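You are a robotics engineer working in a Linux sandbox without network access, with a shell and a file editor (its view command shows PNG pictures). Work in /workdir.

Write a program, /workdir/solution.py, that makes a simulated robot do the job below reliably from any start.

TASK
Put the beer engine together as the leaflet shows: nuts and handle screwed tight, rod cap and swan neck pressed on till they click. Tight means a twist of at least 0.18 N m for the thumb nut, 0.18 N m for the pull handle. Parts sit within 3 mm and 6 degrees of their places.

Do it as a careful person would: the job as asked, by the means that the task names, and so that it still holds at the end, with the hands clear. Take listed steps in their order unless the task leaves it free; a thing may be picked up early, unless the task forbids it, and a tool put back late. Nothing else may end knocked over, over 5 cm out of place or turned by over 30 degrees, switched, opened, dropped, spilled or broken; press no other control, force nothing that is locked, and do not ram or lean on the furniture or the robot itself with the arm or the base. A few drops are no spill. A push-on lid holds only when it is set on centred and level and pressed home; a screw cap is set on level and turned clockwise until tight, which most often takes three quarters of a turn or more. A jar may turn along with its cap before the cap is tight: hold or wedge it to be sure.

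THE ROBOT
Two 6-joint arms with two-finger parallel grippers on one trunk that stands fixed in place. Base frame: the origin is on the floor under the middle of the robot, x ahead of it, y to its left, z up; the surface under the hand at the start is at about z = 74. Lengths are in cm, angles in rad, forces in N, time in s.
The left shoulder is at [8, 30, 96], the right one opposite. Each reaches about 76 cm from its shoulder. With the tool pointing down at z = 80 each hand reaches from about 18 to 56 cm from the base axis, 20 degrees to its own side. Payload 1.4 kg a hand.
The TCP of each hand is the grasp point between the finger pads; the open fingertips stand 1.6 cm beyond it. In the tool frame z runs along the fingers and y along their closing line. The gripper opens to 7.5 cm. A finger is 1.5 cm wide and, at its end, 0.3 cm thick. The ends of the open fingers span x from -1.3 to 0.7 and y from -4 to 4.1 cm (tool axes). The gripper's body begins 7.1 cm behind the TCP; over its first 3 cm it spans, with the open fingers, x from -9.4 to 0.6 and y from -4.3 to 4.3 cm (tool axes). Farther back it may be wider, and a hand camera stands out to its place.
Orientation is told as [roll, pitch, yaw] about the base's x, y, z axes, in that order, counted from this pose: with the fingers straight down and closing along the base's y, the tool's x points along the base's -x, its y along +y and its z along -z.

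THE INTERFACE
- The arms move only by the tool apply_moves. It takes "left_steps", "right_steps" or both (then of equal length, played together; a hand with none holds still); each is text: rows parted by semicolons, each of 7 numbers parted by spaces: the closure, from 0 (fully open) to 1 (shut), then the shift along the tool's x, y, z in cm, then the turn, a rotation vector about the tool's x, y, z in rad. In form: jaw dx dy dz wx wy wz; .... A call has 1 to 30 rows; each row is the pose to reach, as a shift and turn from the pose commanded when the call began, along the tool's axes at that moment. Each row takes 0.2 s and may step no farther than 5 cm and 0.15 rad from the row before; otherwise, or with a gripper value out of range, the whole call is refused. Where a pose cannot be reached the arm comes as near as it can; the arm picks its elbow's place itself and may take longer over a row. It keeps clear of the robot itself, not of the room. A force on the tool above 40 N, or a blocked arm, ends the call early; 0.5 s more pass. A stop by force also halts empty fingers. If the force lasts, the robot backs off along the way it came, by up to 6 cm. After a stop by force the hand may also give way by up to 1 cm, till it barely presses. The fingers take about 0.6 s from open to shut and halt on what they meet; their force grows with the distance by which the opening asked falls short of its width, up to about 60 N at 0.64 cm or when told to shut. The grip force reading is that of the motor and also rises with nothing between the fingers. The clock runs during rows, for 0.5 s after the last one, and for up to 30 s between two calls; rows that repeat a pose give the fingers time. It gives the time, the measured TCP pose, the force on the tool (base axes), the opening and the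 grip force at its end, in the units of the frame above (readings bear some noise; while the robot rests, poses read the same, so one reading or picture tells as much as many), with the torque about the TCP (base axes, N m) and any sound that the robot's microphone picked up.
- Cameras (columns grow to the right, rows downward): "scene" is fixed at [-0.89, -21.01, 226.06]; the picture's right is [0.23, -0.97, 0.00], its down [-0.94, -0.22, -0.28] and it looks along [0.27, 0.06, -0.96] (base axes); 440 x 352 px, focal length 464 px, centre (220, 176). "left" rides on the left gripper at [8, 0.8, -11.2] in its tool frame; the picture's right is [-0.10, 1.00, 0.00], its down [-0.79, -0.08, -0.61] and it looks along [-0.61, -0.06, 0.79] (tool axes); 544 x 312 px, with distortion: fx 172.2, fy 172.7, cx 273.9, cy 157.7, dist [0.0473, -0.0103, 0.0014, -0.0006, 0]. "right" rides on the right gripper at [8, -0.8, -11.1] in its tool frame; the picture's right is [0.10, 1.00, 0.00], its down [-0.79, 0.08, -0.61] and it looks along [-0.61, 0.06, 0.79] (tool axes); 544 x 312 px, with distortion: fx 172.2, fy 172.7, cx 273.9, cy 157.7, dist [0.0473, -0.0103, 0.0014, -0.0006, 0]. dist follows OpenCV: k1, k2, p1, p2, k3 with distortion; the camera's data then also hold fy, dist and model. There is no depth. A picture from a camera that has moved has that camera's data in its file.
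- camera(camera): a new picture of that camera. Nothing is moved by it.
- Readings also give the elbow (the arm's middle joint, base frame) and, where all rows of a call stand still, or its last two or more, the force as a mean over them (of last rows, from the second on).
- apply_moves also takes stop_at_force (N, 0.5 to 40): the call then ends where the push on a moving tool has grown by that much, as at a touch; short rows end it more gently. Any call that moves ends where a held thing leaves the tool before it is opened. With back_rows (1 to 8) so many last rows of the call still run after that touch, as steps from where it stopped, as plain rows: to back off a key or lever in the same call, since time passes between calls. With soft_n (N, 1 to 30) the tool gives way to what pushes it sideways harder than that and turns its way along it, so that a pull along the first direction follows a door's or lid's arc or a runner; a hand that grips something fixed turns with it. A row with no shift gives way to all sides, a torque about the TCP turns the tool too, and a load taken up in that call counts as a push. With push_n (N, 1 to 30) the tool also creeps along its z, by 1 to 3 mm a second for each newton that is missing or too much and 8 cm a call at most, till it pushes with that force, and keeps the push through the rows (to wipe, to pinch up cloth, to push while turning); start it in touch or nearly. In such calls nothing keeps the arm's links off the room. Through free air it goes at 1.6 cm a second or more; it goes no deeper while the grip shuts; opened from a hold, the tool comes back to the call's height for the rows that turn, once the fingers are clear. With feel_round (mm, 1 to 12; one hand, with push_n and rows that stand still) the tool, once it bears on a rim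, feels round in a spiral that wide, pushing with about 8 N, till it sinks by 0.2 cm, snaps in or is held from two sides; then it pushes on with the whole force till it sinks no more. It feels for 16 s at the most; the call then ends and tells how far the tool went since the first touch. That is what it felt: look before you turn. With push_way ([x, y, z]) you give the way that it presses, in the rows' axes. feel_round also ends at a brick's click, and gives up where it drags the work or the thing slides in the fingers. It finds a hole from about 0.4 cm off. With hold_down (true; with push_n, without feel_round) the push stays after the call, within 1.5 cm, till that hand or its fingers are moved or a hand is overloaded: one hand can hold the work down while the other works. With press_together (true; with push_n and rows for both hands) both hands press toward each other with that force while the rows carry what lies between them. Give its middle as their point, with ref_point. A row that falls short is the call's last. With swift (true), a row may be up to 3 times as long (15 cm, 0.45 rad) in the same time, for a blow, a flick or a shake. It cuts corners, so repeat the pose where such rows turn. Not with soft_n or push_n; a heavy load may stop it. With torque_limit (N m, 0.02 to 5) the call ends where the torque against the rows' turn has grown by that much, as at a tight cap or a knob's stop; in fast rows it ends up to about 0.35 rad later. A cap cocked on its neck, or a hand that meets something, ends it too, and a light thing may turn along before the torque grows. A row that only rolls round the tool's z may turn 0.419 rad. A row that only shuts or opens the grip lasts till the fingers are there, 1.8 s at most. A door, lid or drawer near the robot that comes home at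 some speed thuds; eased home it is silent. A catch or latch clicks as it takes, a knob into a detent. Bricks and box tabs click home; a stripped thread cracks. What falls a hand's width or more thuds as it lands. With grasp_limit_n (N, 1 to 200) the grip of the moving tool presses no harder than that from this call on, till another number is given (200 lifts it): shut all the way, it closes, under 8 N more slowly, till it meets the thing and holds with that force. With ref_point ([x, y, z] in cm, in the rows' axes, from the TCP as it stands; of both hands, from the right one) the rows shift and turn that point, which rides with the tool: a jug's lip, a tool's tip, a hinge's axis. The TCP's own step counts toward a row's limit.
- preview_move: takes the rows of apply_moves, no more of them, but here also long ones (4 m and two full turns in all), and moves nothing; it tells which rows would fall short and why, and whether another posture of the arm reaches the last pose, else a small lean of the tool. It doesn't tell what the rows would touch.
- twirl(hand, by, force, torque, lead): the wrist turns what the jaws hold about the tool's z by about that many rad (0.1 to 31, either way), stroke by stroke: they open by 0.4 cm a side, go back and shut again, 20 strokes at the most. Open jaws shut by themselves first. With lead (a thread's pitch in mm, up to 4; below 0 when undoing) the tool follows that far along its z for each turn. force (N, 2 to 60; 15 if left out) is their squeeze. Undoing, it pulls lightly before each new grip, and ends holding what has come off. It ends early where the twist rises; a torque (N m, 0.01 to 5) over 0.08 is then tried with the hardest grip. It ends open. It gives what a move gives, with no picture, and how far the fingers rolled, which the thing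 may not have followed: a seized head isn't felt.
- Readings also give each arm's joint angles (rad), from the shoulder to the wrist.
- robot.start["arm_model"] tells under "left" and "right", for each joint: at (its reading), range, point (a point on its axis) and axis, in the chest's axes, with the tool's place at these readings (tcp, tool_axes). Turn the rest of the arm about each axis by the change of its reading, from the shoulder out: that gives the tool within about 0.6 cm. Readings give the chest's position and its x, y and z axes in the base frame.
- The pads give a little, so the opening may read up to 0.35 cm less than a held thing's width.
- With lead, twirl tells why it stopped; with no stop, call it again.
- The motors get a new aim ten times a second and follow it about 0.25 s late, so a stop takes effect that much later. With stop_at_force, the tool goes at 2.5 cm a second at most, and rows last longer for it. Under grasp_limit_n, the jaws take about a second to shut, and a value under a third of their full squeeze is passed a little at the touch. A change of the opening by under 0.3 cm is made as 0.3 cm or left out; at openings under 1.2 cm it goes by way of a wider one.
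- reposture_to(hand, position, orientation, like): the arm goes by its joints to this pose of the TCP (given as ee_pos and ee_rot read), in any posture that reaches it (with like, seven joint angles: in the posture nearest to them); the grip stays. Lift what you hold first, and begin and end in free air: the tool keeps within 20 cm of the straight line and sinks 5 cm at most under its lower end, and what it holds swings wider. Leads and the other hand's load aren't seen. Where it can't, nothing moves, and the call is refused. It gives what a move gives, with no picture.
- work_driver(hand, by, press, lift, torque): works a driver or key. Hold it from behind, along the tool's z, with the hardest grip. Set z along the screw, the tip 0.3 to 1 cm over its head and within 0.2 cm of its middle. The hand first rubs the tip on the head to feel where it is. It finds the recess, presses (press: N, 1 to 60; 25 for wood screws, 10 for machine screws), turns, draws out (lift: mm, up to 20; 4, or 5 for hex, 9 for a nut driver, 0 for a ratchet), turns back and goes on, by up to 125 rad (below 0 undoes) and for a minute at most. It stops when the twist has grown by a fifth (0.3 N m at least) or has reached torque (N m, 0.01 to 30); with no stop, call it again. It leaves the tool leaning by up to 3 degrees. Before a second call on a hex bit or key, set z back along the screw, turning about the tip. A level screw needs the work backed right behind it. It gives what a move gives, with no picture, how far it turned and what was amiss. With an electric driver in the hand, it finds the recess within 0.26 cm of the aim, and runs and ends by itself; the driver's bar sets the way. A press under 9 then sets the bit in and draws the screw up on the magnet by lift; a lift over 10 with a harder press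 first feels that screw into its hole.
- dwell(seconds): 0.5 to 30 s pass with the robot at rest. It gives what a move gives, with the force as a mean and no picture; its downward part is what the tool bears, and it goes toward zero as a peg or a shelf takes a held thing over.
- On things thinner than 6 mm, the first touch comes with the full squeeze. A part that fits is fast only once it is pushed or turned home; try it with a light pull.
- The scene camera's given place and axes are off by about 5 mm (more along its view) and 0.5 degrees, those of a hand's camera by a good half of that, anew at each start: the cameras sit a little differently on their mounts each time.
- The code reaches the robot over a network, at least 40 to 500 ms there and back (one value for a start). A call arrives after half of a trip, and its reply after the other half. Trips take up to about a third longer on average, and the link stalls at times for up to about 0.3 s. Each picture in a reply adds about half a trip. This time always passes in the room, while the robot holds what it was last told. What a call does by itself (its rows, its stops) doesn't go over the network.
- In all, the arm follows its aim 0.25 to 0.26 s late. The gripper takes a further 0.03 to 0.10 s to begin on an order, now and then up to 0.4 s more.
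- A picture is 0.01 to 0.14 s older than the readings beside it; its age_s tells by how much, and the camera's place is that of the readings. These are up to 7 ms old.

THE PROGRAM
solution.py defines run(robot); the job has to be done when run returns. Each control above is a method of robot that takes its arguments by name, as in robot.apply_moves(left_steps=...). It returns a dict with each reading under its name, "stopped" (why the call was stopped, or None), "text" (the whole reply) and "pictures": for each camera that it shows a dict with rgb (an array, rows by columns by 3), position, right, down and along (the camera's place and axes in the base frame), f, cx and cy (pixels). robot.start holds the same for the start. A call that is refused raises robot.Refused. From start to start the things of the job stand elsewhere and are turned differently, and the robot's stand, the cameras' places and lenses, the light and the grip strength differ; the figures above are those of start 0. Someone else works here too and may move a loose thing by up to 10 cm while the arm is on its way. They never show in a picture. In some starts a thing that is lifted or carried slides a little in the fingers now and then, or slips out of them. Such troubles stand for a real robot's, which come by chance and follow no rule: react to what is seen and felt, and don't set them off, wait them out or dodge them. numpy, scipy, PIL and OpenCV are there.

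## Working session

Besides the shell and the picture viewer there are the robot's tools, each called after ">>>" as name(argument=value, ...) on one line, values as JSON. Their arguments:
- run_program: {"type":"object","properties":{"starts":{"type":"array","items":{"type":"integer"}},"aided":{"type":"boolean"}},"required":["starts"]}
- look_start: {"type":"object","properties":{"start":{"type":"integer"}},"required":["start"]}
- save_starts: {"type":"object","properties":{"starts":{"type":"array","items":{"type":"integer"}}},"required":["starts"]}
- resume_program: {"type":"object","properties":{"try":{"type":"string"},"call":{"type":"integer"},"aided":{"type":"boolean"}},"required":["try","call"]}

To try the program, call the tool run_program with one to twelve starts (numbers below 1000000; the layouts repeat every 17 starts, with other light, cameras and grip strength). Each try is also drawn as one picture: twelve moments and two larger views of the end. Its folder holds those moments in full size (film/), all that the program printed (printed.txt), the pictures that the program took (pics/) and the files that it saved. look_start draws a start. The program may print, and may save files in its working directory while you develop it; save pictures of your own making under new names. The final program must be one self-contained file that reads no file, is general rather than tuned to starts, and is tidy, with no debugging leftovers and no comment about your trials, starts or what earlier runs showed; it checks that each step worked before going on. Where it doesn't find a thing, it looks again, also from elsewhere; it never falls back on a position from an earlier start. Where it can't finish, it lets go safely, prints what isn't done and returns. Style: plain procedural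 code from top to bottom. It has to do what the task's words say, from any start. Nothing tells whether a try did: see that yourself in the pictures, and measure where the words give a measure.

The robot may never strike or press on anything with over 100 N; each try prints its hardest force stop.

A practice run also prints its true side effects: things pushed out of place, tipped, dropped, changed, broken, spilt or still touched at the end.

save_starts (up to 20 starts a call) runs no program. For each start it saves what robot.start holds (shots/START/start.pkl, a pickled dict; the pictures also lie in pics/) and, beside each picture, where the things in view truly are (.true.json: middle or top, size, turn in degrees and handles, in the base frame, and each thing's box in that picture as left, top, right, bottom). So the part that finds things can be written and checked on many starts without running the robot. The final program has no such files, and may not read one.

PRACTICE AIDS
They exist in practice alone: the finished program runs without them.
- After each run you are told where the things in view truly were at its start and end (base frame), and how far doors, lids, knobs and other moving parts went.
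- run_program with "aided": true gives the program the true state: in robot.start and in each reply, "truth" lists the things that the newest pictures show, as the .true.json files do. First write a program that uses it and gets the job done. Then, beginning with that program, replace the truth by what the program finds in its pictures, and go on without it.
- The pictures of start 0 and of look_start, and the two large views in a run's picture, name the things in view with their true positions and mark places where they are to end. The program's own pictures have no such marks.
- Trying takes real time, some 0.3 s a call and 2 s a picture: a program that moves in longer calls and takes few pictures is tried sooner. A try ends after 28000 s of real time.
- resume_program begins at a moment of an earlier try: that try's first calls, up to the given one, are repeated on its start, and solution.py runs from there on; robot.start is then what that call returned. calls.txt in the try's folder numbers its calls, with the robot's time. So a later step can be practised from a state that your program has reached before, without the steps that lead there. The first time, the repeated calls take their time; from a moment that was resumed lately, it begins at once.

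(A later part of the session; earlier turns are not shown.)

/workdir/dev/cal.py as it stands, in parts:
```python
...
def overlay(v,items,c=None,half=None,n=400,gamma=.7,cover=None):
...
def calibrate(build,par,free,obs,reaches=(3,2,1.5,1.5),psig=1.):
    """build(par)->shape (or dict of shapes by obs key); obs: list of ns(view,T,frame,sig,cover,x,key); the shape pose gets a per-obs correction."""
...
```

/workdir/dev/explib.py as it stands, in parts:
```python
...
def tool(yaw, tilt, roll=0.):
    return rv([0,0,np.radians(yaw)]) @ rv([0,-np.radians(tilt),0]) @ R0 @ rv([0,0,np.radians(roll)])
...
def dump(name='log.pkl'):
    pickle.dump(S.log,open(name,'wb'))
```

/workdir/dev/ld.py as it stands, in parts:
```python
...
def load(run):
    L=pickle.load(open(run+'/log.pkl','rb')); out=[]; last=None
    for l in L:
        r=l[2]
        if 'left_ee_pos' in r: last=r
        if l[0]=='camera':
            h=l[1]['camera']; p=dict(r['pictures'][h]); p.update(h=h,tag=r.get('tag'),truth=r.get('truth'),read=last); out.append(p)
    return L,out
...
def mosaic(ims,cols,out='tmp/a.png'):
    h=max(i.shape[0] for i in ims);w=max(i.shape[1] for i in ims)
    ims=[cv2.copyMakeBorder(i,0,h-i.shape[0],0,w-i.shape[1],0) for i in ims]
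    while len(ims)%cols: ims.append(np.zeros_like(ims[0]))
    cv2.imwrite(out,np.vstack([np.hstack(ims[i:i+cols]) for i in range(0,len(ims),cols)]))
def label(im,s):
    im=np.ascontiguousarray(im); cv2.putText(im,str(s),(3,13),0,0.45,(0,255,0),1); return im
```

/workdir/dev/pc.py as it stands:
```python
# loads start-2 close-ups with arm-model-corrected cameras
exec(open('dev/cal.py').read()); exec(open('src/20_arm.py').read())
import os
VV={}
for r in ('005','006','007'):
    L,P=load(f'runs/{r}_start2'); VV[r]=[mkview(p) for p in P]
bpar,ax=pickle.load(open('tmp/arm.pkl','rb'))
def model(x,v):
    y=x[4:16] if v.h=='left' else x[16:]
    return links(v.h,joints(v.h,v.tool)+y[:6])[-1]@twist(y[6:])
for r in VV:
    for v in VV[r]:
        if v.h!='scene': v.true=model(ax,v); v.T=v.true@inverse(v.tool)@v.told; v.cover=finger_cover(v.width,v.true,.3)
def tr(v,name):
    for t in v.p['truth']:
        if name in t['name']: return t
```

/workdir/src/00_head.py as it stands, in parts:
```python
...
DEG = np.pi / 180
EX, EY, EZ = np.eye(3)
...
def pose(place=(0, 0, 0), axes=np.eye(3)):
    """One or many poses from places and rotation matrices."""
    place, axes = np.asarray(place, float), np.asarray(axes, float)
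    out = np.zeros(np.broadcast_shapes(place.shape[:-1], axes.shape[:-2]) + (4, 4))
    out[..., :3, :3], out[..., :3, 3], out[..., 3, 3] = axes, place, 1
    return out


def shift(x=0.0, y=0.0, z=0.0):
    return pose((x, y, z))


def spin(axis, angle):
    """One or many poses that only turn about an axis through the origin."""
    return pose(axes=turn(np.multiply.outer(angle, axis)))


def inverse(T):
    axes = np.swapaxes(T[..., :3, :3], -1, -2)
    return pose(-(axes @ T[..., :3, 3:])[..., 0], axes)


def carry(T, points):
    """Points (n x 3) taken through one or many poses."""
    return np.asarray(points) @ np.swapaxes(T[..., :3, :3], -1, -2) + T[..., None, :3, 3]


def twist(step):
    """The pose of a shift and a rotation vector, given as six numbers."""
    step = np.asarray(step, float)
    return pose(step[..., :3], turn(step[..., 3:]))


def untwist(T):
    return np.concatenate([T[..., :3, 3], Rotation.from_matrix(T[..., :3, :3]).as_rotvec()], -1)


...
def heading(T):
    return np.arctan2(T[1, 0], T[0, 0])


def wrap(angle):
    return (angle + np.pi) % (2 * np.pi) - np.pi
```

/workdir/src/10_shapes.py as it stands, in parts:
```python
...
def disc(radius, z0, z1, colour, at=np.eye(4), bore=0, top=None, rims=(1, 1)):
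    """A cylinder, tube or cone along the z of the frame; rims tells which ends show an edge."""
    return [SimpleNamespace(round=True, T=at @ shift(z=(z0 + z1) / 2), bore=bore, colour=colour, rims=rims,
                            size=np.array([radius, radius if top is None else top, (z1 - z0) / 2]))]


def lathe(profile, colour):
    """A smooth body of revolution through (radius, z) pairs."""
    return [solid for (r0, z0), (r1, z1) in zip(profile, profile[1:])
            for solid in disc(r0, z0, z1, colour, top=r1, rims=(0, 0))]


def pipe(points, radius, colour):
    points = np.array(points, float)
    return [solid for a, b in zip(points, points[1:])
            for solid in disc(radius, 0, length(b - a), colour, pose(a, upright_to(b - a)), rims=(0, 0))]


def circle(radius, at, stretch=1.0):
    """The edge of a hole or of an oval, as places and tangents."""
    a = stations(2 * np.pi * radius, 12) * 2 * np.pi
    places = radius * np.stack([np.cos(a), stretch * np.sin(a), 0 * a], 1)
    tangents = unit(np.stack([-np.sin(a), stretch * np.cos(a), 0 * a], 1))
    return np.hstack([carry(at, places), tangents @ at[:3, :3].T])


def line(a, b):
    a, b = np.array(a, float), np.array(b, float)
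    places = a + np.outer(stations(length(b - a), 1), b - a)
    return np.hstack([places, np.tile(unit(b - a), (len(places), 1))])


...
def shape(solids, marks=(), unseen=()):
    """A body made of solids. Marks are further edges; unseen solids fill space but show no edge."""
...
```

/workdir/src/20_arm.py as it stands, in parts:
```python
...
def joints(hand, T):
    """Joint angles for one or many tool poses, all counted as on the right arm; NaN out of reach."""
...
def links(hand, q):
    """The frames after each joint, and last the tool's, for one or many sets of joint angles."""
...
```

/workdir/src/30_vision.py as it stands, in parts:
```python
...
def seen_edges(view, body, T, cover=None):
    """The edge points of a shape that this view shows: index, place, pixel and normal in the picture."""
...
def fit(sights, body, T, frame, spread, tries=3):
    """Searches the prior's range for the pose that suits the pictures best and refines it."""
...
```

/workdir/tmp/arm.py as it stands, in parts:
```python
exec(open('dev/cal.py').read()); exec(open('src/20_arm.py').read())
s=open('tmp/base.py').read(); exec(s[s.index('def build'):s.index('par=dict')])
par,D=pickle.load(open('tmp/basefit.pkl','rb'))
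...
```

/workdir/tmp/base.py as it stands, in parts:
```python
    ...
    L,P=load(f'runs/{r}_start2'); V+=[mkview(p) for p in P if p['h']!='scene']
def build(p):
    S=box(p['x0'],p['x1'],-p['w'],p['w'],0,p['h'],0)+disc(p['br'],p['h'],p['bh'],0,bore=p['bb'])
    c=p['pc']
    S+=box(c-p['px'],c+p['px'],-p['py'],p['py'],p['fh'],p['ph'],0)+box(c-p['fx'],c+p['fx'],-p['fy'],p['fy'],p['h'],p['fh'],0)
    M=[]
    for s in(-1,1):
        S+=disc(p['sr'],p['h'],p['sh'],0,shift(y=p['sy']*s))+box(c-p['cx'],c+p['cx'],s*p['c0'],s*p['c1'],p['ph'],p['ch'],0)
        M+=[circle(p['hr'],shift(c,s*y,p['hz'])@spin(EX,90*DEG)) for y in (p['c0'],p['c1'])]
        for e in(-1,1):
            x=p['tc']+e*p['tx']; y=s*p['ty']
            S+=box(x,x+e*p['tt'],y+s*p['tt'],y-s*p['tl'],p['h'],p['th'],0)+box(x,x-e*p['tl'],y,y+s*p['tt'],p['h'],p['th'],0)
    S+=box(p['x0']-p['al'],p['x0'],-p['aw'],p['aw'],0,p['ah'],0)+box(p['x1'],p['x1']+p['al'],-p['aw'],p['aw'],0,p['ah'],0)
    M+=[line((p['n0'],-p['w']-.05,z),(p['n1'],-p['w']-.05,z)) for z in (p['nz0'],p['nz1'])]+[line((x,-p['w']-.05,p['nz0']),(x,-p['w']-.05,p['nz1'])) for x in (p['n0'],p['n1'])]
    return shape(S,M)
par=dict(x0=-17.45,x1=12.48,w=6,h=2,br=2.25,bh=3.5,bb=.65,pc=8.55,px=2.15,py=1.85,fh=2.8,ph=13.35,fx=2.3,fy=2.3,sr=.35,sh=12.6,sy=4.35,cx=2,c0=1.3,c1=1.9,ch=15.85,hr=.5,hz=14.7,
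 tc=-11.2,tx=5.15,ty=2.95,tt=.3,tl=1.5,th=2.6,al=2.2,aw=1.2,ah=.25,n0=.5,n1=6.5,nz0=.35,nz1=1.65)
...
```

View /workdir/tmp/a.png

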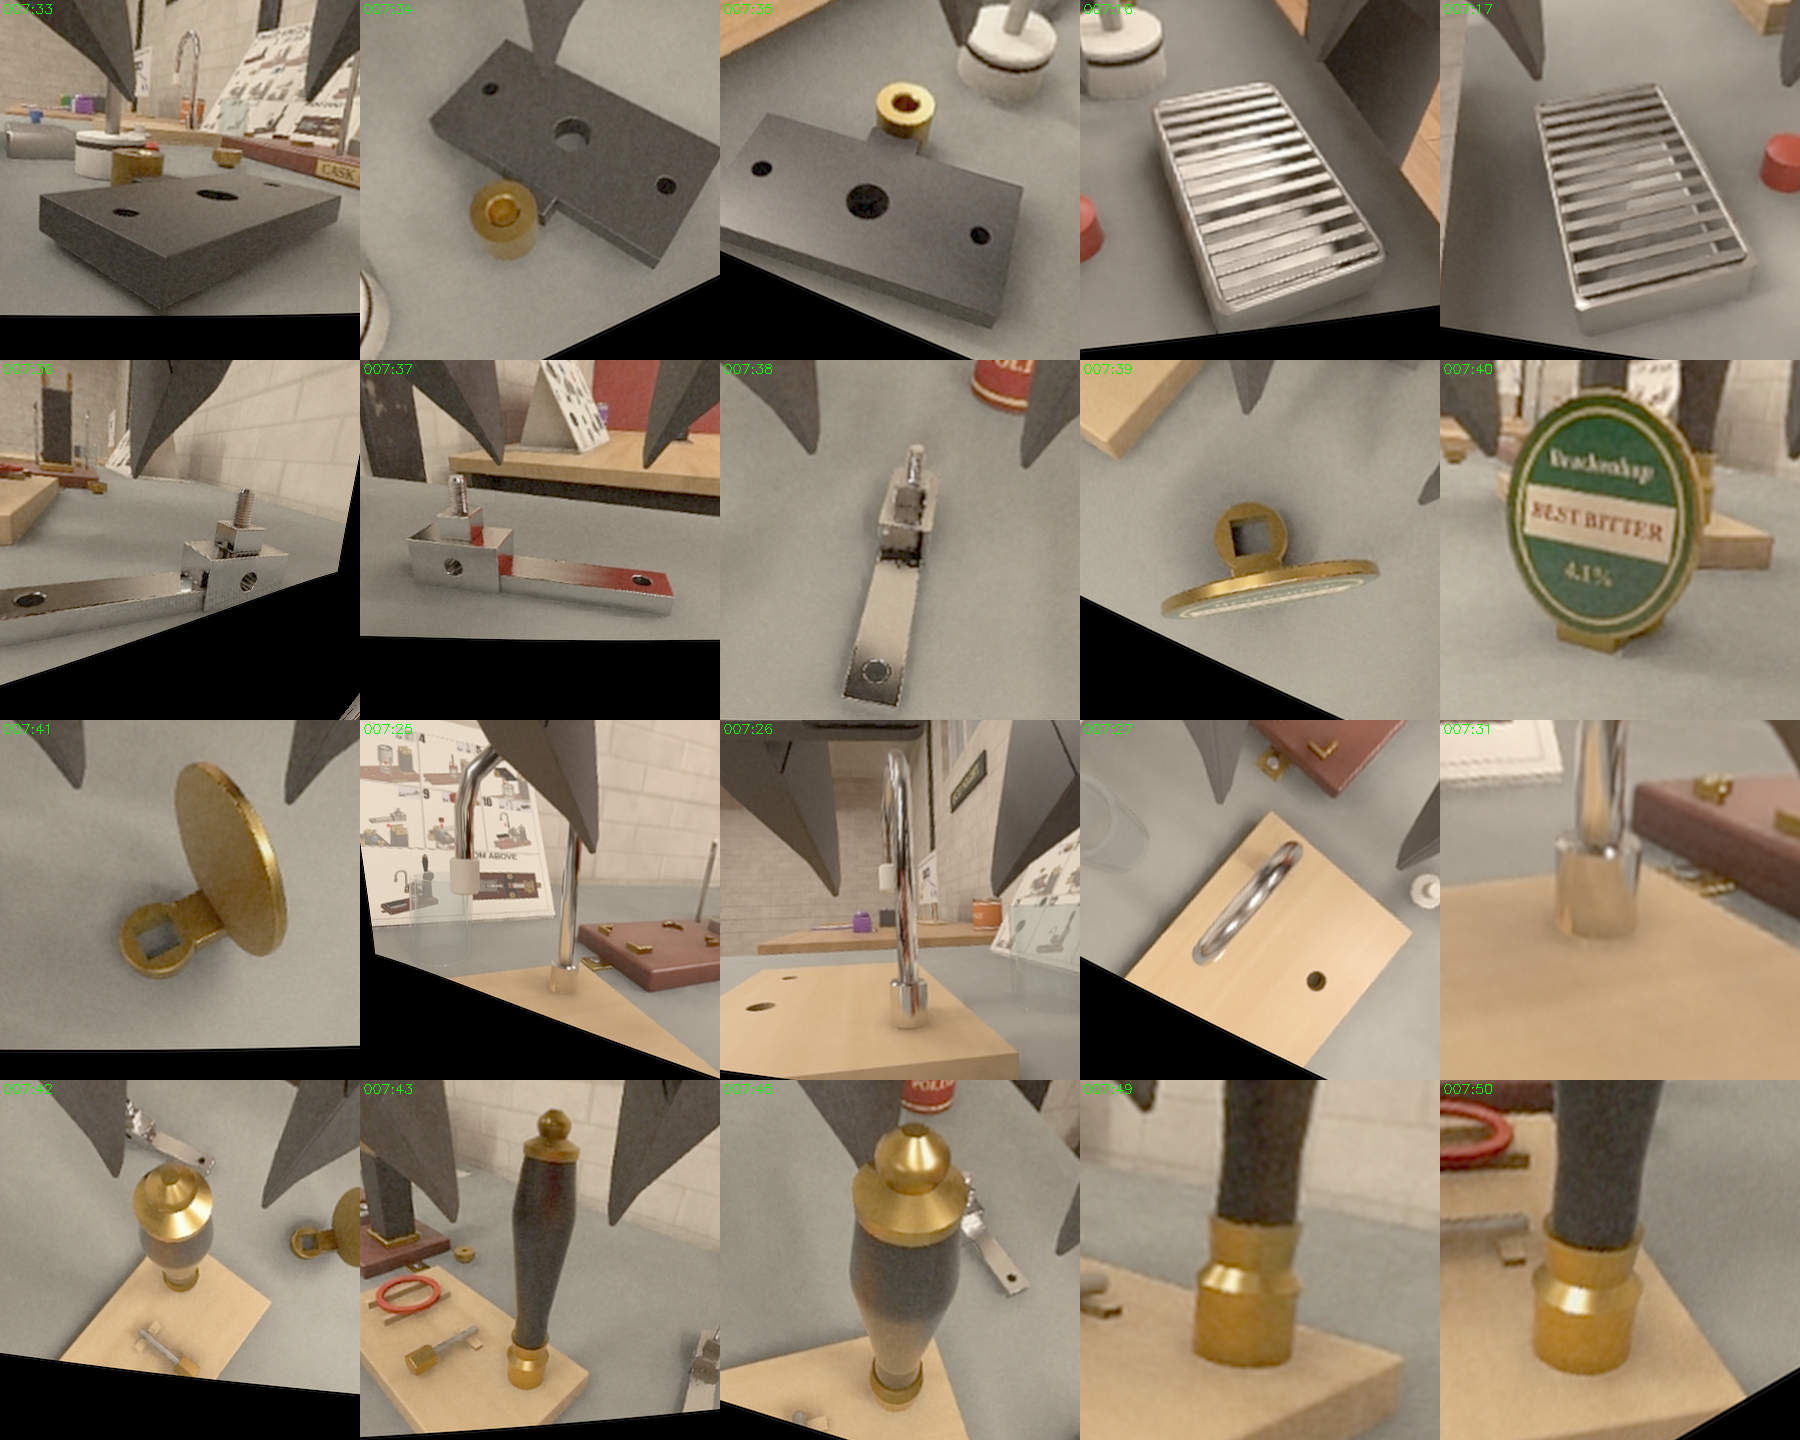

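```bash
cd /workdir && cat > tmp/parts.py <<'EOF'
exec(open('dev/pc.py').read())
import sys
def moved(s,T):
    R=T[:3,:3]; o=SimpleNamespace(**vars(s)); o.T=T@s.T
    o.edges=np.hstack([carry(T,s.edges[:,:3]),s.edges[:,3:]@R.T]); o.flanks=np.hstack([carry(T,s.flanks[:,:3]),s.flanks[:,3:6]@R.T,s.flanks[:,6:]]); return o
def loop(pts): return [line(a,b) for a,b in zip(pts,pts[1:]+pts[:1])]
M={}
M['inlet poppet']=(lambda p:shape(disc(p.r0,0,p.z0,0)+disc(p.r1,p.z0,p.z1,0)+disc(p.r2,p.z1,p.z2,0)),dict(r0=.52,z0=1.15,r1=1.4,z1=1.45,r2=.65,z2=2.7),(0,0,1.35),[('006',13),('006',14),('006',15),('006',20),('006',19)])
M['gland bush']=(lambda p:shape(disc(p.r0,0,p.z0,0)+disc(p.r1,p.z0,p.z1,0,bore=p.b)),dict(r0=.72,z0=.9,r1=1.2,z1=2.2,b=.53),(0,0,1.1),[('006',22),('006',23),('006',24)])
M['sealing ring']=(lambda p:shape(disc(p.r,0,p.h,0,bore=p.b)),dict(r=2.9,h=.5,b=2.35),(0,0,.25),[('006',41),('006',42),('006',43),('007',43),('007',44),('007',50)])
M['pump cylinder']=(lambda p:shape(disc(p.r,0,p.h,0,bore=p.b)),dict(r=2.7,h=7.5,b=2.35),(0,0,3.75),[('006',16),('006',17),('006',18),('007',25),('007',26),('007',27)])
M['piston']=(lambda p:shape(disc(p.r,0,p.a,0)+disc(p.r,p.a,p.b,0)+disc(p.r,p.b,p.h,0)+disc(p.r1,p.h,p.z1,0)+disc(p.r2,p.z1,p.z2,0)),dict(r=2.25,a=1.2,b=1.55,h=2.2,r1=.48,z1=9.7,r2=.38,z2=12),(0,0,6),[('006',19),('006',20),('006',21),('007',33),('007',35),('007',16),('007',17),('007',18),('006',44),('006',45),('006',46)])
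M['thumb nut']=(lambda p:shape(disc(p.r0,0,p.z0,0)+disc(p.r1,p.z0,p.z1,0,bore=p.b)),dict(r0=.75,z0=.4,r1=1.3,z1=1.6,b=.3),(0,0,.8),[('007',19),('007',20),('007',21),('006',20)])
M['rod cap']=(lambda p:shape(disc(p.r,0,p.h,0)+disc(p.r,p.h,p.z1,0,top=p.r1,rims=(0,0))),dict(r=.95,h=1.45,z1=1.8,r1=.3),(0,0,.9),[('007',22),('007',23),('007',24)])
M['cylinder head']=(lambda p:shape(box(-p.w,p.w,-p.l,p.l,0,p.h,0)+box(p.ox,-p.w,-p.nw,p.nw,0,p.nh,0)+disc(p.r,0,p.oh,0,shift(x=p.ox),bore=p.ob),[circle(p.cb,shift(z=p.h))]+[circle(p.sb,shift(0,s*p.sy,p.h)) for s in(-1,1)]),dict(w=2.8,l=5.5,h=1.4,ox=-4.6,nw=1.,nh=1.4,r=1.2,oh=2.6,ob=.55,cb=.75,sb=.35,sy=4.34),(-1.5,0,1.3),[('007',33),('007',34),('007',35),('006',44),('006',45),('006',46),('006',19),('006',21)])
M['rocker arm']=(lambda p:shape(box(-p.a,p.b,-p.w,p.w,0,p.h,0)+box(p.x0,-p.a,-p.bw,p.bw,p.z0,p.z1,0)+box(-p.s,p.s,-p.s,p.s,p.h,p.sh,0)+disc(p.r,p.sh,p.th,0),[circle(p.hr,shift(p.hx,0,p.z1))]+[circle(p.cr,shift(0,s*p.w,p.cz)@spin(EX,90*DEG)) for s in(-1,1)]),dict(a=1.9,b=1.9,w=1.2,h=2.4,x0=-10,bw=.9,z0=0.05,z1=.9,s=.65,sh=3.6,r=.35,th=5.2,hr=.45,hx=-8.55,cr=.45,cz=1.3),(-4.05,0,2.6),[('007',36),('007',37),('007',38),('007',42),('007',45),('007',46),('007',47),('007',44)])
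M['drip catcher']=(lambda p:shape(box(-p.l,p.l,-p.w,p.w,0,p.h,0)),dict(l=5,w=2.8,h=2),(0,0,1),[('007',16),('007',17),('007',18),('006',20)])
def clip(p):
    F=[shift(0,y,p.cz)@spin(EX,90*DEG) for y in (p.y0,p.y1)]
    return shape(disc(p.r,0,p.h,0)+box(-p.nw,p.nw,p.y1,-p.r+.3,0,p.nh,0),[circle(p.a,f,p.b/p.a) for f in F]+loop([(-p.s,-p.s,p.h),(p.s,-p.s,p.h),(p.s,p.s,p.h),(-p.s,p.s,p.h)]),
       [s for k in (-1,0,1) for s in disc(3.35,p.y1*-1+.03,p.y0*-1-.03,0,shift(0,0,p.cz+.6*k)@spin(EX,90*DEG))])
M['pump clip']=(clip,dict(r=1.3,h=1.,nw=.8,nh=1.,y0=-3.4,y1=-3.0,cz=4.3,a=3.5,b=4.1,s=.68),(0,-1.05,4.2),[('007',39),('007',40),('007',41),('007',42),('007',46),('007',47)])
def neck(p):
    arc=[(-p.R+p.R*np.cos(a),0,p.za+p.R*np.sin(a)) for a in np.linspace(0,np.pi,11)]
    return shape(disc(p.cr,1.8,p.ch,0)+pipe([(0,0,p.ch)]+arc+[(-2*p.R,0,p.s1)],p.r,0)+disc(p.sr,p.s0,p.s1,0,shift(x=-2*p.R)))
M['swan neck']=(neck,dict(R=3.2,za=12.8,cr=.9,ch=3.6,r=.55,s0=8,s1=9.6,sr=.7),(-3.1,0,8.3),[('007',i) for i in range(25,33)])
HZ=[4.4,5.5,7,8.5,10,11.5,13,14.5,16]
def handle(p):
    return shape(disc(p.r0,0,p.z0,0)+disc(p.r0,p.z0,p.z1,0,top=p.r1,rims=(0,1))+disc(p.r1,p.z1,p.z2,0,top=p.r2,rims=(0,1))+lathe([(getattr(p,f'h{i}'),z) for i,z in enumerate([p.z2]+HZ[1:-1]+[p.z3])],0)+disc(p.r3,p.z3,p.z4,0)+disc(p.r3,p.z4,p.z5,0,top=p.r5,rims=(0,0))+lathe([(p.r5,p.z5),(p.r6,p.z5+.6),(p.r7,p.z5+1.2),(.3,p.z6)],0))
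M['pull handle']=(handle,dict(r0=1.4,z0=2.,z1=2.6,r1=1.1,z2=3.7,r2=1.25,h0=1.1,h1=1.15,h2=1.3,h3=1.55,h4=1.75,h5=1.85,h6=1.75,h7=1.5,h8=1.3,z3=16.2,r3=1.4,z4=16.6,z5=17.3,r5=.55,r6=.85,r7=.75,z6=19),(0,0,9.5),[('007',i) for i in range(42,51)]+[('006',48)])
def pin(p):
    H=[(p.R*np.cos(a),p.R*np.sin(a)) for a in np.arange(6)*np.pi/3]
    m=[line((*h,0),(*h,p.hl)) for h in H]+loop([(*h,0) for h in H])+loop([(*h,p.hl) for h in H])
    return moved(shape(disc(p.r,p.hl,p.l,0),m,disc(.75,.02,p.hl-.02,0)),shift(0,-3.1,.8)@spin(EX,-90*DEG))
M['pivot pin']=(pin,dict(R=.9,hl=1.9,r=.43,l=6.2),(0,0,.8),[('007',48),('007',43),('007',42),('007',44),('007',49),('007',50),('006',42),('006',48)])
def board(p):
    S=box(-p.l,p.l,-p.w,p.w,0,2,0)
    for s in(-1,1): S+=box(p.rx+s*p.rd-p.rw,p.rx+s*p.rd+p.rw,p.ry-p.rl,p.ry+p.rl,2,p.rh,0)
    S+=box(p.qx-p.ql,p.qx+p.ql,p.qy-p.qw,p.qy+p.qw,2,p.qh,0)
    return shape(S)
M['peg board']=(board,dict(l=11,w=6,rx=-6.5,ry=0,rd=1.5,rw=.3,rl=3.6,rh=2.8,qx=1.4,qy=.8,ql=1.2,qw=.3,qh=2.35),(0,0,1.7),[('007',48),('007',43),('007',42),('007',44),('007',49),('007',50),('006',42),('006',41),('006',43)])
OUT=pickle.load(open('tmp/parts.pkl','rb')) if os.path.exists('tmp/parts.pkl') else {}
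ims=[]
for name in sys.argv[1:]:
    name=[n for n in M if name in n][0]; f,par,c,idx=M[name]; V=[VV[r][i] for r,i in idx]
    t=[t for v in V for t in v.p['truth'] if t['name']==name and (name!='thumb nut' or t['centre'][1]>20)][0]
    best=None; B=f(SimpleNamespace(**par))
    for yaw in (0,180):
        T=pose(t['centre'])@spin(EZ,(t['yaw']+yaw)*DEG)@pose(-np.array(c)); T0=T.copy()
        T[:2,3]+=np.mean([v.true[:2,3]-v.tool[:2,3] for v in V],0); T=T@spin(EZ,2.8*DEG)
        g=fit([(v,v.cover) for v in V],B,T,T,np.array([.6,.6,.1,.03*(name=='swan neck'),.03*(name=='swan neck'),.05]),tries=5)
        g.yaw=yaw; g.T0=T0
        if best is None or g.score>best.score: best=g
    T=best.T; sig=np.array([.07,.07,.07,.003,.003,.003])
    obs=[SimpleNamespace(view=v,T=T,frame=v.true,sig=sig,cover=v.cover,x=np.zeros(6)) for v in V]
    build=lambda p:moved(f(SimpleNamespace(**p)),twist([p['X'],p['Y'],p['Z'],p['A']/10,p['B']/10,p['C']/10]))
    par={**par,**dict(X=0,Y=0,Z=0,A=0,B=0,C=0)}
    print(name,best.yaw,round(best.score,2),'model-truth',T[:3,3]-best.T0[:3,3],round(np.degrees(wrap(heading(T)-heading(best.T0))),1),end=' : ')
    par=calibrate(build,par,[k for k in par if k not in 'AB' or name=='swan neck'],obs,(3,3,2,2,1.5,1.5),psig=1.5)
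    OUT[name]=(par,T@twist([par['X'],par['Y'],par['Z'],0,0,par['C']/10]),best.T0,V[0].h)
    half=max(t['size'])*.65+.5
    for o in sorted(obs,key=lambda o:-len(seen_edges(o.view,B,T,o.cover)[0])*o.score)[:3]: ims.append(label(overlay(o.view,[(build(par),o.Tf)],carry(T,[c])[0],half,300,.55,o.cover),f'{o.score:.2f}'))
pickle.dump(OUT,open('tmp/parts.pkl','wb'))
mosaic(ims,6)
EOF
python3 tmp/parts.py poppet bush ring 'pump cyl' piston nut cap head
```

```text
inlet poppet 0 0.35 model-truth [-1.54  1.09  0.  ] 2.8 : r0=0.59 z0=1.17? r1=1.41 z1=1.42 r2=0.64 z2=2.55? X=0.04? Y=-0.01? Z=0.02? C=0.00? | score 0.45
gland bush 0 0.41 model-truth [-3.05  0.81  0.27] 2.8 : r0=0.70 z0=0.97 r1=1.19 z1=2.18 b=0.50 X=0.06? Y=-0.11? Z=0.01? C=-0.00? | score 0.78
sealing ring 0 0.45 model-truth [ 0.25  1.11 -0.16] 2.8 : r=2.92 h=0.49 b=2.38 X=-0.10? Y=-0.01? Z=0.01? C=0.00? | score 0.62
pump cylinder 180 0.22 model-truth [-1.95  2.06  0.04] 2.8 : r=2.75 h=7.51? b=2.33 X=0.00? Y=0.04? Z=-0.03? C=0.00? | score 0.28
piston 180 0.32 model-truth [-0.86  0.36  0.18] 2.8 : r=2.25 a=1.74 b=1.74 h=2.24 r1=0.49 z1=9.55? r2=0.35 z2=11.94? X=0.05 Y=-0.02 Z=-0.02? C=-0.00? | score 0.49
thumb nut 180 0.5 model-truth [-0.99  1.03 -0.07] 2.8 : r0=0.83? z0=0.46? r1=1.30 z1=1.56? b=0.27 X=0.02? Y=-0.01? Z=0.02? C=0.00? | score 0.72
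rod cap 180 0.58 model-truth [-1.06  0.65 -0.11] 2.8 : r=0.94 h=1.50? z1=1.90? r1=0.36? X=0.05? Y=0.00? Z=-0.10? C=-0.00? | score 0.82
cylinder head 0 0.34 model-truth [-0.39  0.61  0.32] 1.3 : w=2.78 l=5.48 h=1.36 ox=-4.56 nw=1.10? nh=1.38 r=1.17 oh=2.37 ob=0.65 cb=0.75 sb=0.34 sy=4.28 X=0.03 Y=0.02? Z=0.06? C=0.11 | score 0.56
```

View /workdir/tmp/a.png

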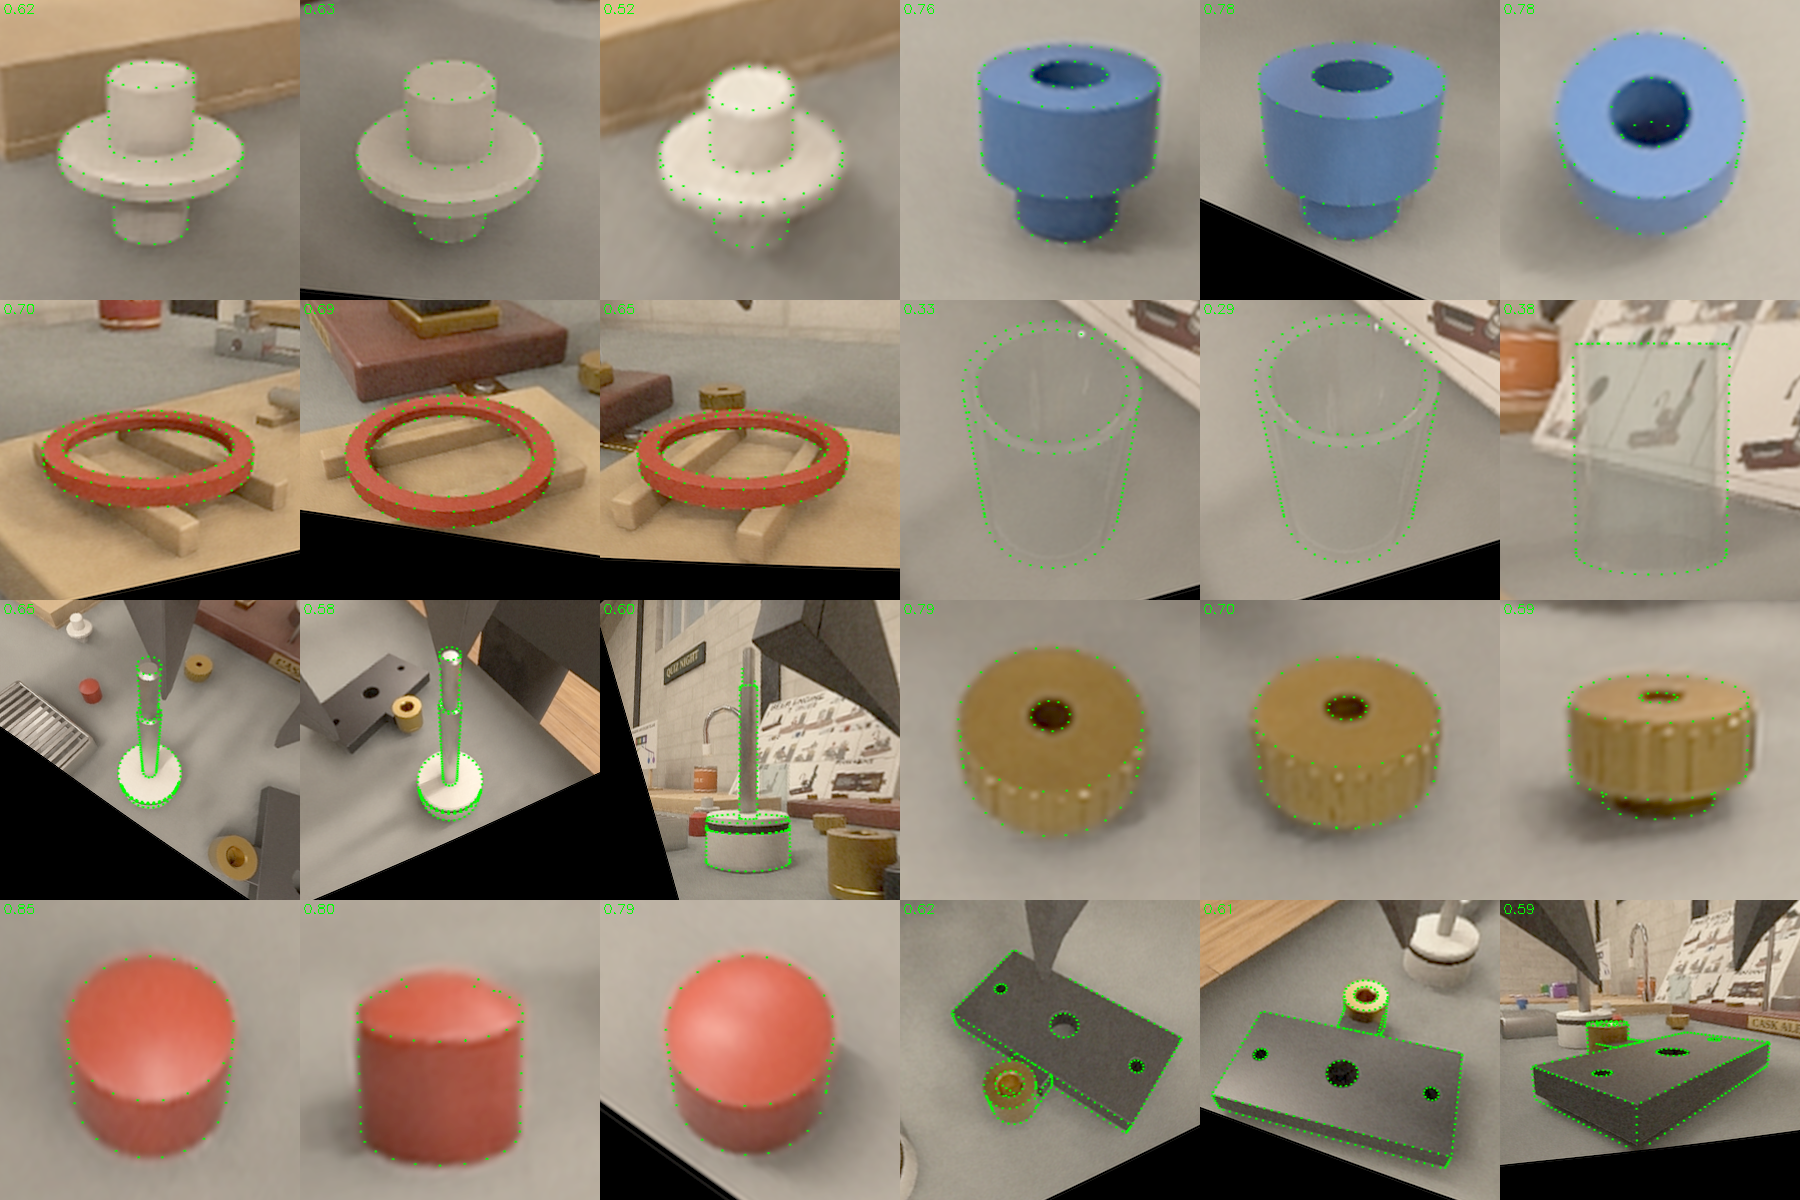

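```bash
cd /workdir && python3 tmp/parts.py rocker drip clip swan handle pin peg
```

```text
rocker arm 0 0.22 model-truth [ 0.48  1.46 -0.09] 2.4 : a=2.09 b=2.26? w=1.21 h=2.21? x0=-9.98? bw=0.99 z0=0.08? z1=0.82? s=0.72 sh=3.41? r=0.27 th=5.08? hr=0.43 hx=-8.49? cr=0.48? cz=1.40? X=0.18? Y=0.02? Z=0.03? C=-0.09 | score 0.26
drip catcher 0 0.43 model-truth [-1.41  0.39 -0.14] 2.3 : l=5.06 w=2.79 h=1.86 X=-0.05? Y=0.06? Z=0.09? C=-0.01 | score 0.6
pump clip 0 0.32 model-truth [ 0.89  0.76 -0.01] 3.0 : r=1.51 h=0.43? nw=1.00 nh=0.71? y0=-3.19? y1=-2.83? cz=3.92? a=3.47 b=3.90? s=0.79 X=0.14? Y=-0.17? Z=0.28? C=-0.13? | score 0.34
swan neck 0 0.26 model-truth [-1.78  1.25  0.08] 2.3 : R=3.23 za=12.84? cr=0.88 ch=3.67? r=0.49 s0=8.26? s1=9.64? sr=0.76 X=0.03? Y=-0.10? Z=-0.10? A=-0.04 B=-0.07? C=-0.07? | score 0.41
pull handle 0 0.25 model-truth [0.71 1.18 0.05] 2.8 : r0=1.49 z0=2.17? z1=2.73? r1=1.18 z2=4.05 r2=1.37 h0=1.16 h1=1.10 h2=1.18 h3=1.34 h4=1.48 h5=1.63 h6=1.81 h7=1.73 h8=1.43 z3=16.50? r3=1.46 z4=16.89? z5=17.74? r5=0.65? r6=0.89 r7=0.74? z6=18.78? X=0.02 Y=-0.02 Z=-0.29? C=-0.00? | score 0.61
pivot pin 0 0.22 model-truth [ 0.48  1.01 -0.2 ] 3.2 : R=0.94 hl=1.78? r=0.39 l=6.07? X=-0.02? Y=0.05? Z=-0.01? C=-0.12? | score 0.27
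peg board 0 0.28 model-truth [ 0.38  1.14 -0.22] 2.0 : l=11.06 w=5.97 rx=-6.63 ry=0.06 rd=1.62 rw=0.29 rl=3.39 rh=2.76 qx=1.48? qy=1.08? ql=1.50 qw=0.41? qh=2.37 X=0.02 Y=-0.05? Z=0.00? C=-0.03 | score 0.48
```

View /workdir/tmp/a.png

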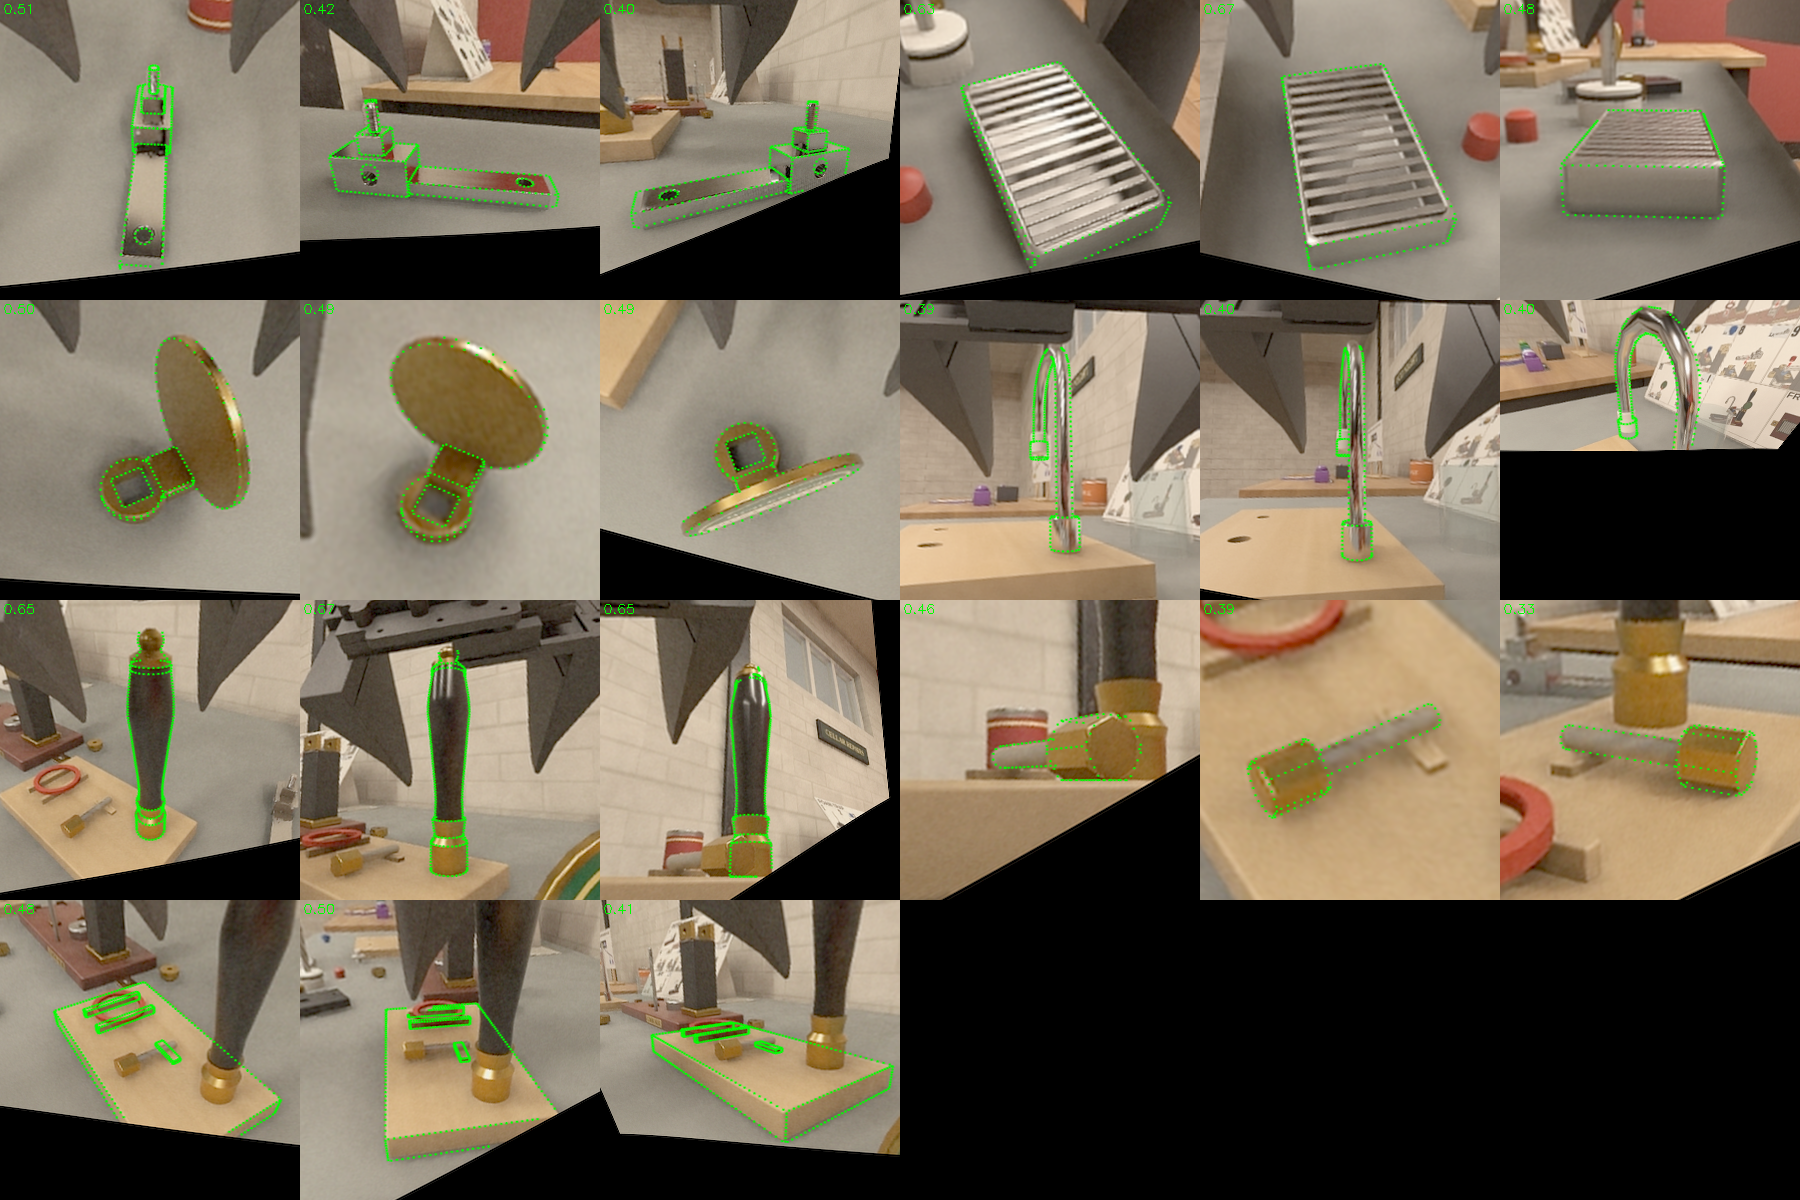

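```bash
cd /workdir && cat > tmp/arm2.py <<'EOF'
s=open('tmp/parts.py').read(); exec(s[:s.index('ims=[]')])
s=open('tmp/base.py').read(); exec(s[s.index('def build'):s.index('par=dict')])
T0=pose((51.8,17.1,74))@spin(EZ,-90*DEG); B0=T0@twist([ax[0],ax[1],0,0,0,ax[2]])
sig=np.array([.15,.15,.15,.006,.006,.006]); Z=[]; Bs=build(bpar)
allv=[v for r in VV for v in VV[r] if v.h!='scene']
for v in allv:
    if len(seen_edges(v,Bs,B0,v.cover)[0])<250: continue
    f=fit([(v,v.cover)],Bs,B0,v.true,sig)
    if f.score>.45: Z.append((v.h,v.tool,inverse(f.T)@v.true))
A=[]
for name,(par,T,Tt,h) in OUT.items():
    if name in('swan neck','peg board','pump clip','pivot pin'): continue
    f,_,c,idx=M[name]; S=f(SimpleNamespace(**par))
    for r,i in idx[:3]:
        v=VV[r][i]; g=fit([(v,v.cover)],S,T,T,np.array([.2,.2,.2,0,0,0]))
        if g.score>.4: A.append((v.h,v.tool,(inverse(v.true)@g.T)[:3,3],Tt[:3,3],name))
pickle.dump((Z,A),open('tmp/armdata.pkl','wb')); print(len(Z),len(A))
EOF
python3 tmp/arm2.py
cat > tmp/arm3.py <<'EOF'
exec(open('dev/cal.py').read()); exec(open('src/20_arm.py').read())
Z,A=pickle.load(open('tmp/armdata.pkl','rb'))
T0=pose((51.8,17.1,74))@spin(EZ,-90*DEG)
def model(y,h,T):
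    q=joints(h,T); F=links(h,q); tip=F[-1][:3,3]
    arm=lambda k:np.cross(F[k][:3,3]-F[4][:3,3],EZ)@F[k][:3,1]/30
    d=y[:6]+np.array([0,y[15]*arm(1),y[16]*arm(2),y[17]*np.cross(F[3][:3,3]-tip,EZ)@F[3][:3,1]/20,y[18]*np.cross(F[4][:3,3]-tip,EZ)@F[4][:3,0]/20,0])
    return pose(y[12:15])@links(h,q+d)[-1]@twist(y[6:12])
for label_,w in (('no base',[1,1,1,1e3,1e3]),('base',[1,1,1,1,1e3]),('base,no tool',[1,1e3,1e3,1,1e3]),('base,no toolrot',[1,1,1e3,1,1e3]),('base sag',[1,1,1,1,1]),('sag',[1,1,1,1e3,1])):
    pr=np.r_[.001,.001,.01,np.tile(np.r_[[1]*6,[.05*w[1]]*3,[1*w[2]]*3,[.03*w[3]]*3,[1*w[4]]*4],2)]
    Y=lambda x,h:x[3:22] if h=='left' else x[22:]
    def r1(x):
        B=T0@twist([x[0],x[1],0,0,0,x[2]]); return np.array([untwist(inverse(model(Y(x,h),h,T))@B@z)*[1,1,1,25,25,25] for h,T,z in Z])
    def r2(x): return np.array([carry(model(Y(x,h),h,T),[p])[0]-t for h,T,p,t,n in A])
    x=least_squares(lambda x:np.r_[r1(x).ravel(),r2(x).ravel(),x*pr],np.zeros(41),loss='soft_l1',f_scale=.1).x
    print(label_,'mad',1.48*np.median(np.abs(r1(x)),0)*[1,1,1,2.29,2.29,2.29],np.sqrt(np.mean(r2(x)**2,0)),'eng',x[:2],np.degrees(x[2]).round(2))
    for h in('left','right'):
        y=Y(x,h); E=np.array([model(y,h,T)[:3,3]-T[:3,3] for hh,T,*_ in Z+A if hh==h]); print('   ',np.degrees(y[:6]),y[6:9],np.degrees(y[9:12]),y[12:15],np.degrees(y[15:]),'E',E.mean(0),E.std(0))
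EOF
python3 tmp/arm3.py
```

```text
56 28
no base mad [0.14 0.25 0.11 0.2  0.18 0.17] [0.65 0.51 0.24] eng [-0.73 -0.01] 0.98
    [ 1.26  1.34 -2.11  3.91 -1.05 -0.72] [-0.13 -0.1   0.54] [ 0.27 -0.24 -0.65] [ 0. -0.  0.] [-0.  0.  0.  0.] E [-0.3   0.24 -0.43] [0.26 0.43 0.32]
    [ 1.98 -0.55  1.16 -2.92 -2.8  -2.02] [ 0.53 -0.01 -1.09] [ 0.44  0.02 -2.01] [-0. -0.  0.] [ 0.  0. -0. -0.] E [-0.93  0.5   0.74] [0.77 0.69 0.26]
base mad [0.05 0.09 0.07 0.16 0.15 0.14] [0.13 0.2  0.2 ] eng [-0.36  0.37] -0.04
    [ 0.23 -0.01  0.1   3.22 -1.01 -0.69] [-0.03 -0.08  0.25] [ 0.26 -0.33 -0.63] [ 1.47  0.34 -0.13] [0. 0. 0. 0.] E [ 0.31  0.02 -0.44] [0.28 0.55 0.32]
    [ 0.76  0.49 -0.26 -2.72 -2.73 -2.09] [ 0.47 -0.03 -0.96] [ 0.3   0.11 -2.07] [-1.06  0.31  0.19] [ 0.  0.  0. -0.] E [-0.96  0.31  0.75] [0.64 0.59 0.28]
base,no tool mad [0.19 0.17 0.15 0.18 0.24 0.14] [0.3  0.5  0.22] eng [-0.51  0.47] 0.32
    [ 0.34 -0.25  0.55  2.9  -1.17 -1.56] [-0.  0.  0.] [ 0. -0. -0.] [ 1.64  0.33 -0.3 ] [ 0.  0. -0.  0.] E [ 0.33  0.09 -0.43] [0.25 0.55 0.32]
    [ 0.78  0.53 -0.78 -2.22 -2.72 -4.35] [ 0.  0. -0.] [ 0.  0. -0.] [-1.83  0.    0.26] [-0. -0.  0. -0.] E [-0.95  0.31  0.74] [0.39 0.34 0.38]
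base,no toolrot mad [0.06 0.09 0.07 0.2  0.23 0.14] [0.14 0.21 0.21] eng [-0.39  0.38] 0.06
    [ 0.21 -0.06  0.22  3.06 -1.18 -1.45] [-0.05 -0.03  0.24] [ 0. -0. -0.] [ 1.46  0.42 -0.14] [0. 0. 0. 0.] E [ 0.31  0.03 -0.44] [0.29 0.54 0.32]
    [ 0.74  0.53 -0.29 -2.66 -2.86 -4.22] [ 0.45  0.15 -0.99] [ 0.  0. -0.] [-1.04  0.37  0.17] [ 0. -0.  0. -0.] E [-0.93  0.32  0.75] [0.65 0.59 0.28]
base sag mad [0.06 0.09 0.07 0.15 0.14 0.16] [0.13 0.2  0.2 ] eng [-0.35  0.35] -0.06
    [ 0.23 -0.5   0.23  3.24 -1.03 -0.68] [-0.02 -0.08  0.32] [ 0.28 -0.37 -0.63] [ 1.48  0.35 -0.11] [ 0.29 -0.09  0.44 -0.2 ] E [ 0.29  0.02 -0.43] [0.28 0.56 0.33]
    [ 0.74 -0.21  0.05 -2.62 -2.75 -2.08] [ 0.45 -0.03 -0.95] [ 0.29  0.03 -2.06] [-1.08  0.35  0.05] [ 0.33 -0.34  0.29 -0.19] E [-0.99  0.31  0.75] [0.64 0.59 0.28]
sag mad [0.11 0.26 0.1  0.16 0.14 0.19] [0.59 0.52 0.24] eng [-0.66  0.03] 0.89
    [ 1.15  2.   -2.62  3.75 -0.99 -0.73] [-0.17 -0.11  0.49] [ 0.28 -0.3  -0.66] [ 0. -0.  0.] [-0.45  0.56  0.66  0.19] E [-0.24  0.21 -0.44] [0.24 0.41 0.34]
    [ 1.94 -1.62  1.5  -2.65 -2.77 -2.02] [ 0.56 -0.03 -1.02] [ 0.53 -0.07 -1.99] [-0. -0. -0.] [ 0.6  -0.33 -0.07 -0.37] E [-0.93  0.44  0.77] [0.74 0.68 0.27]
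```

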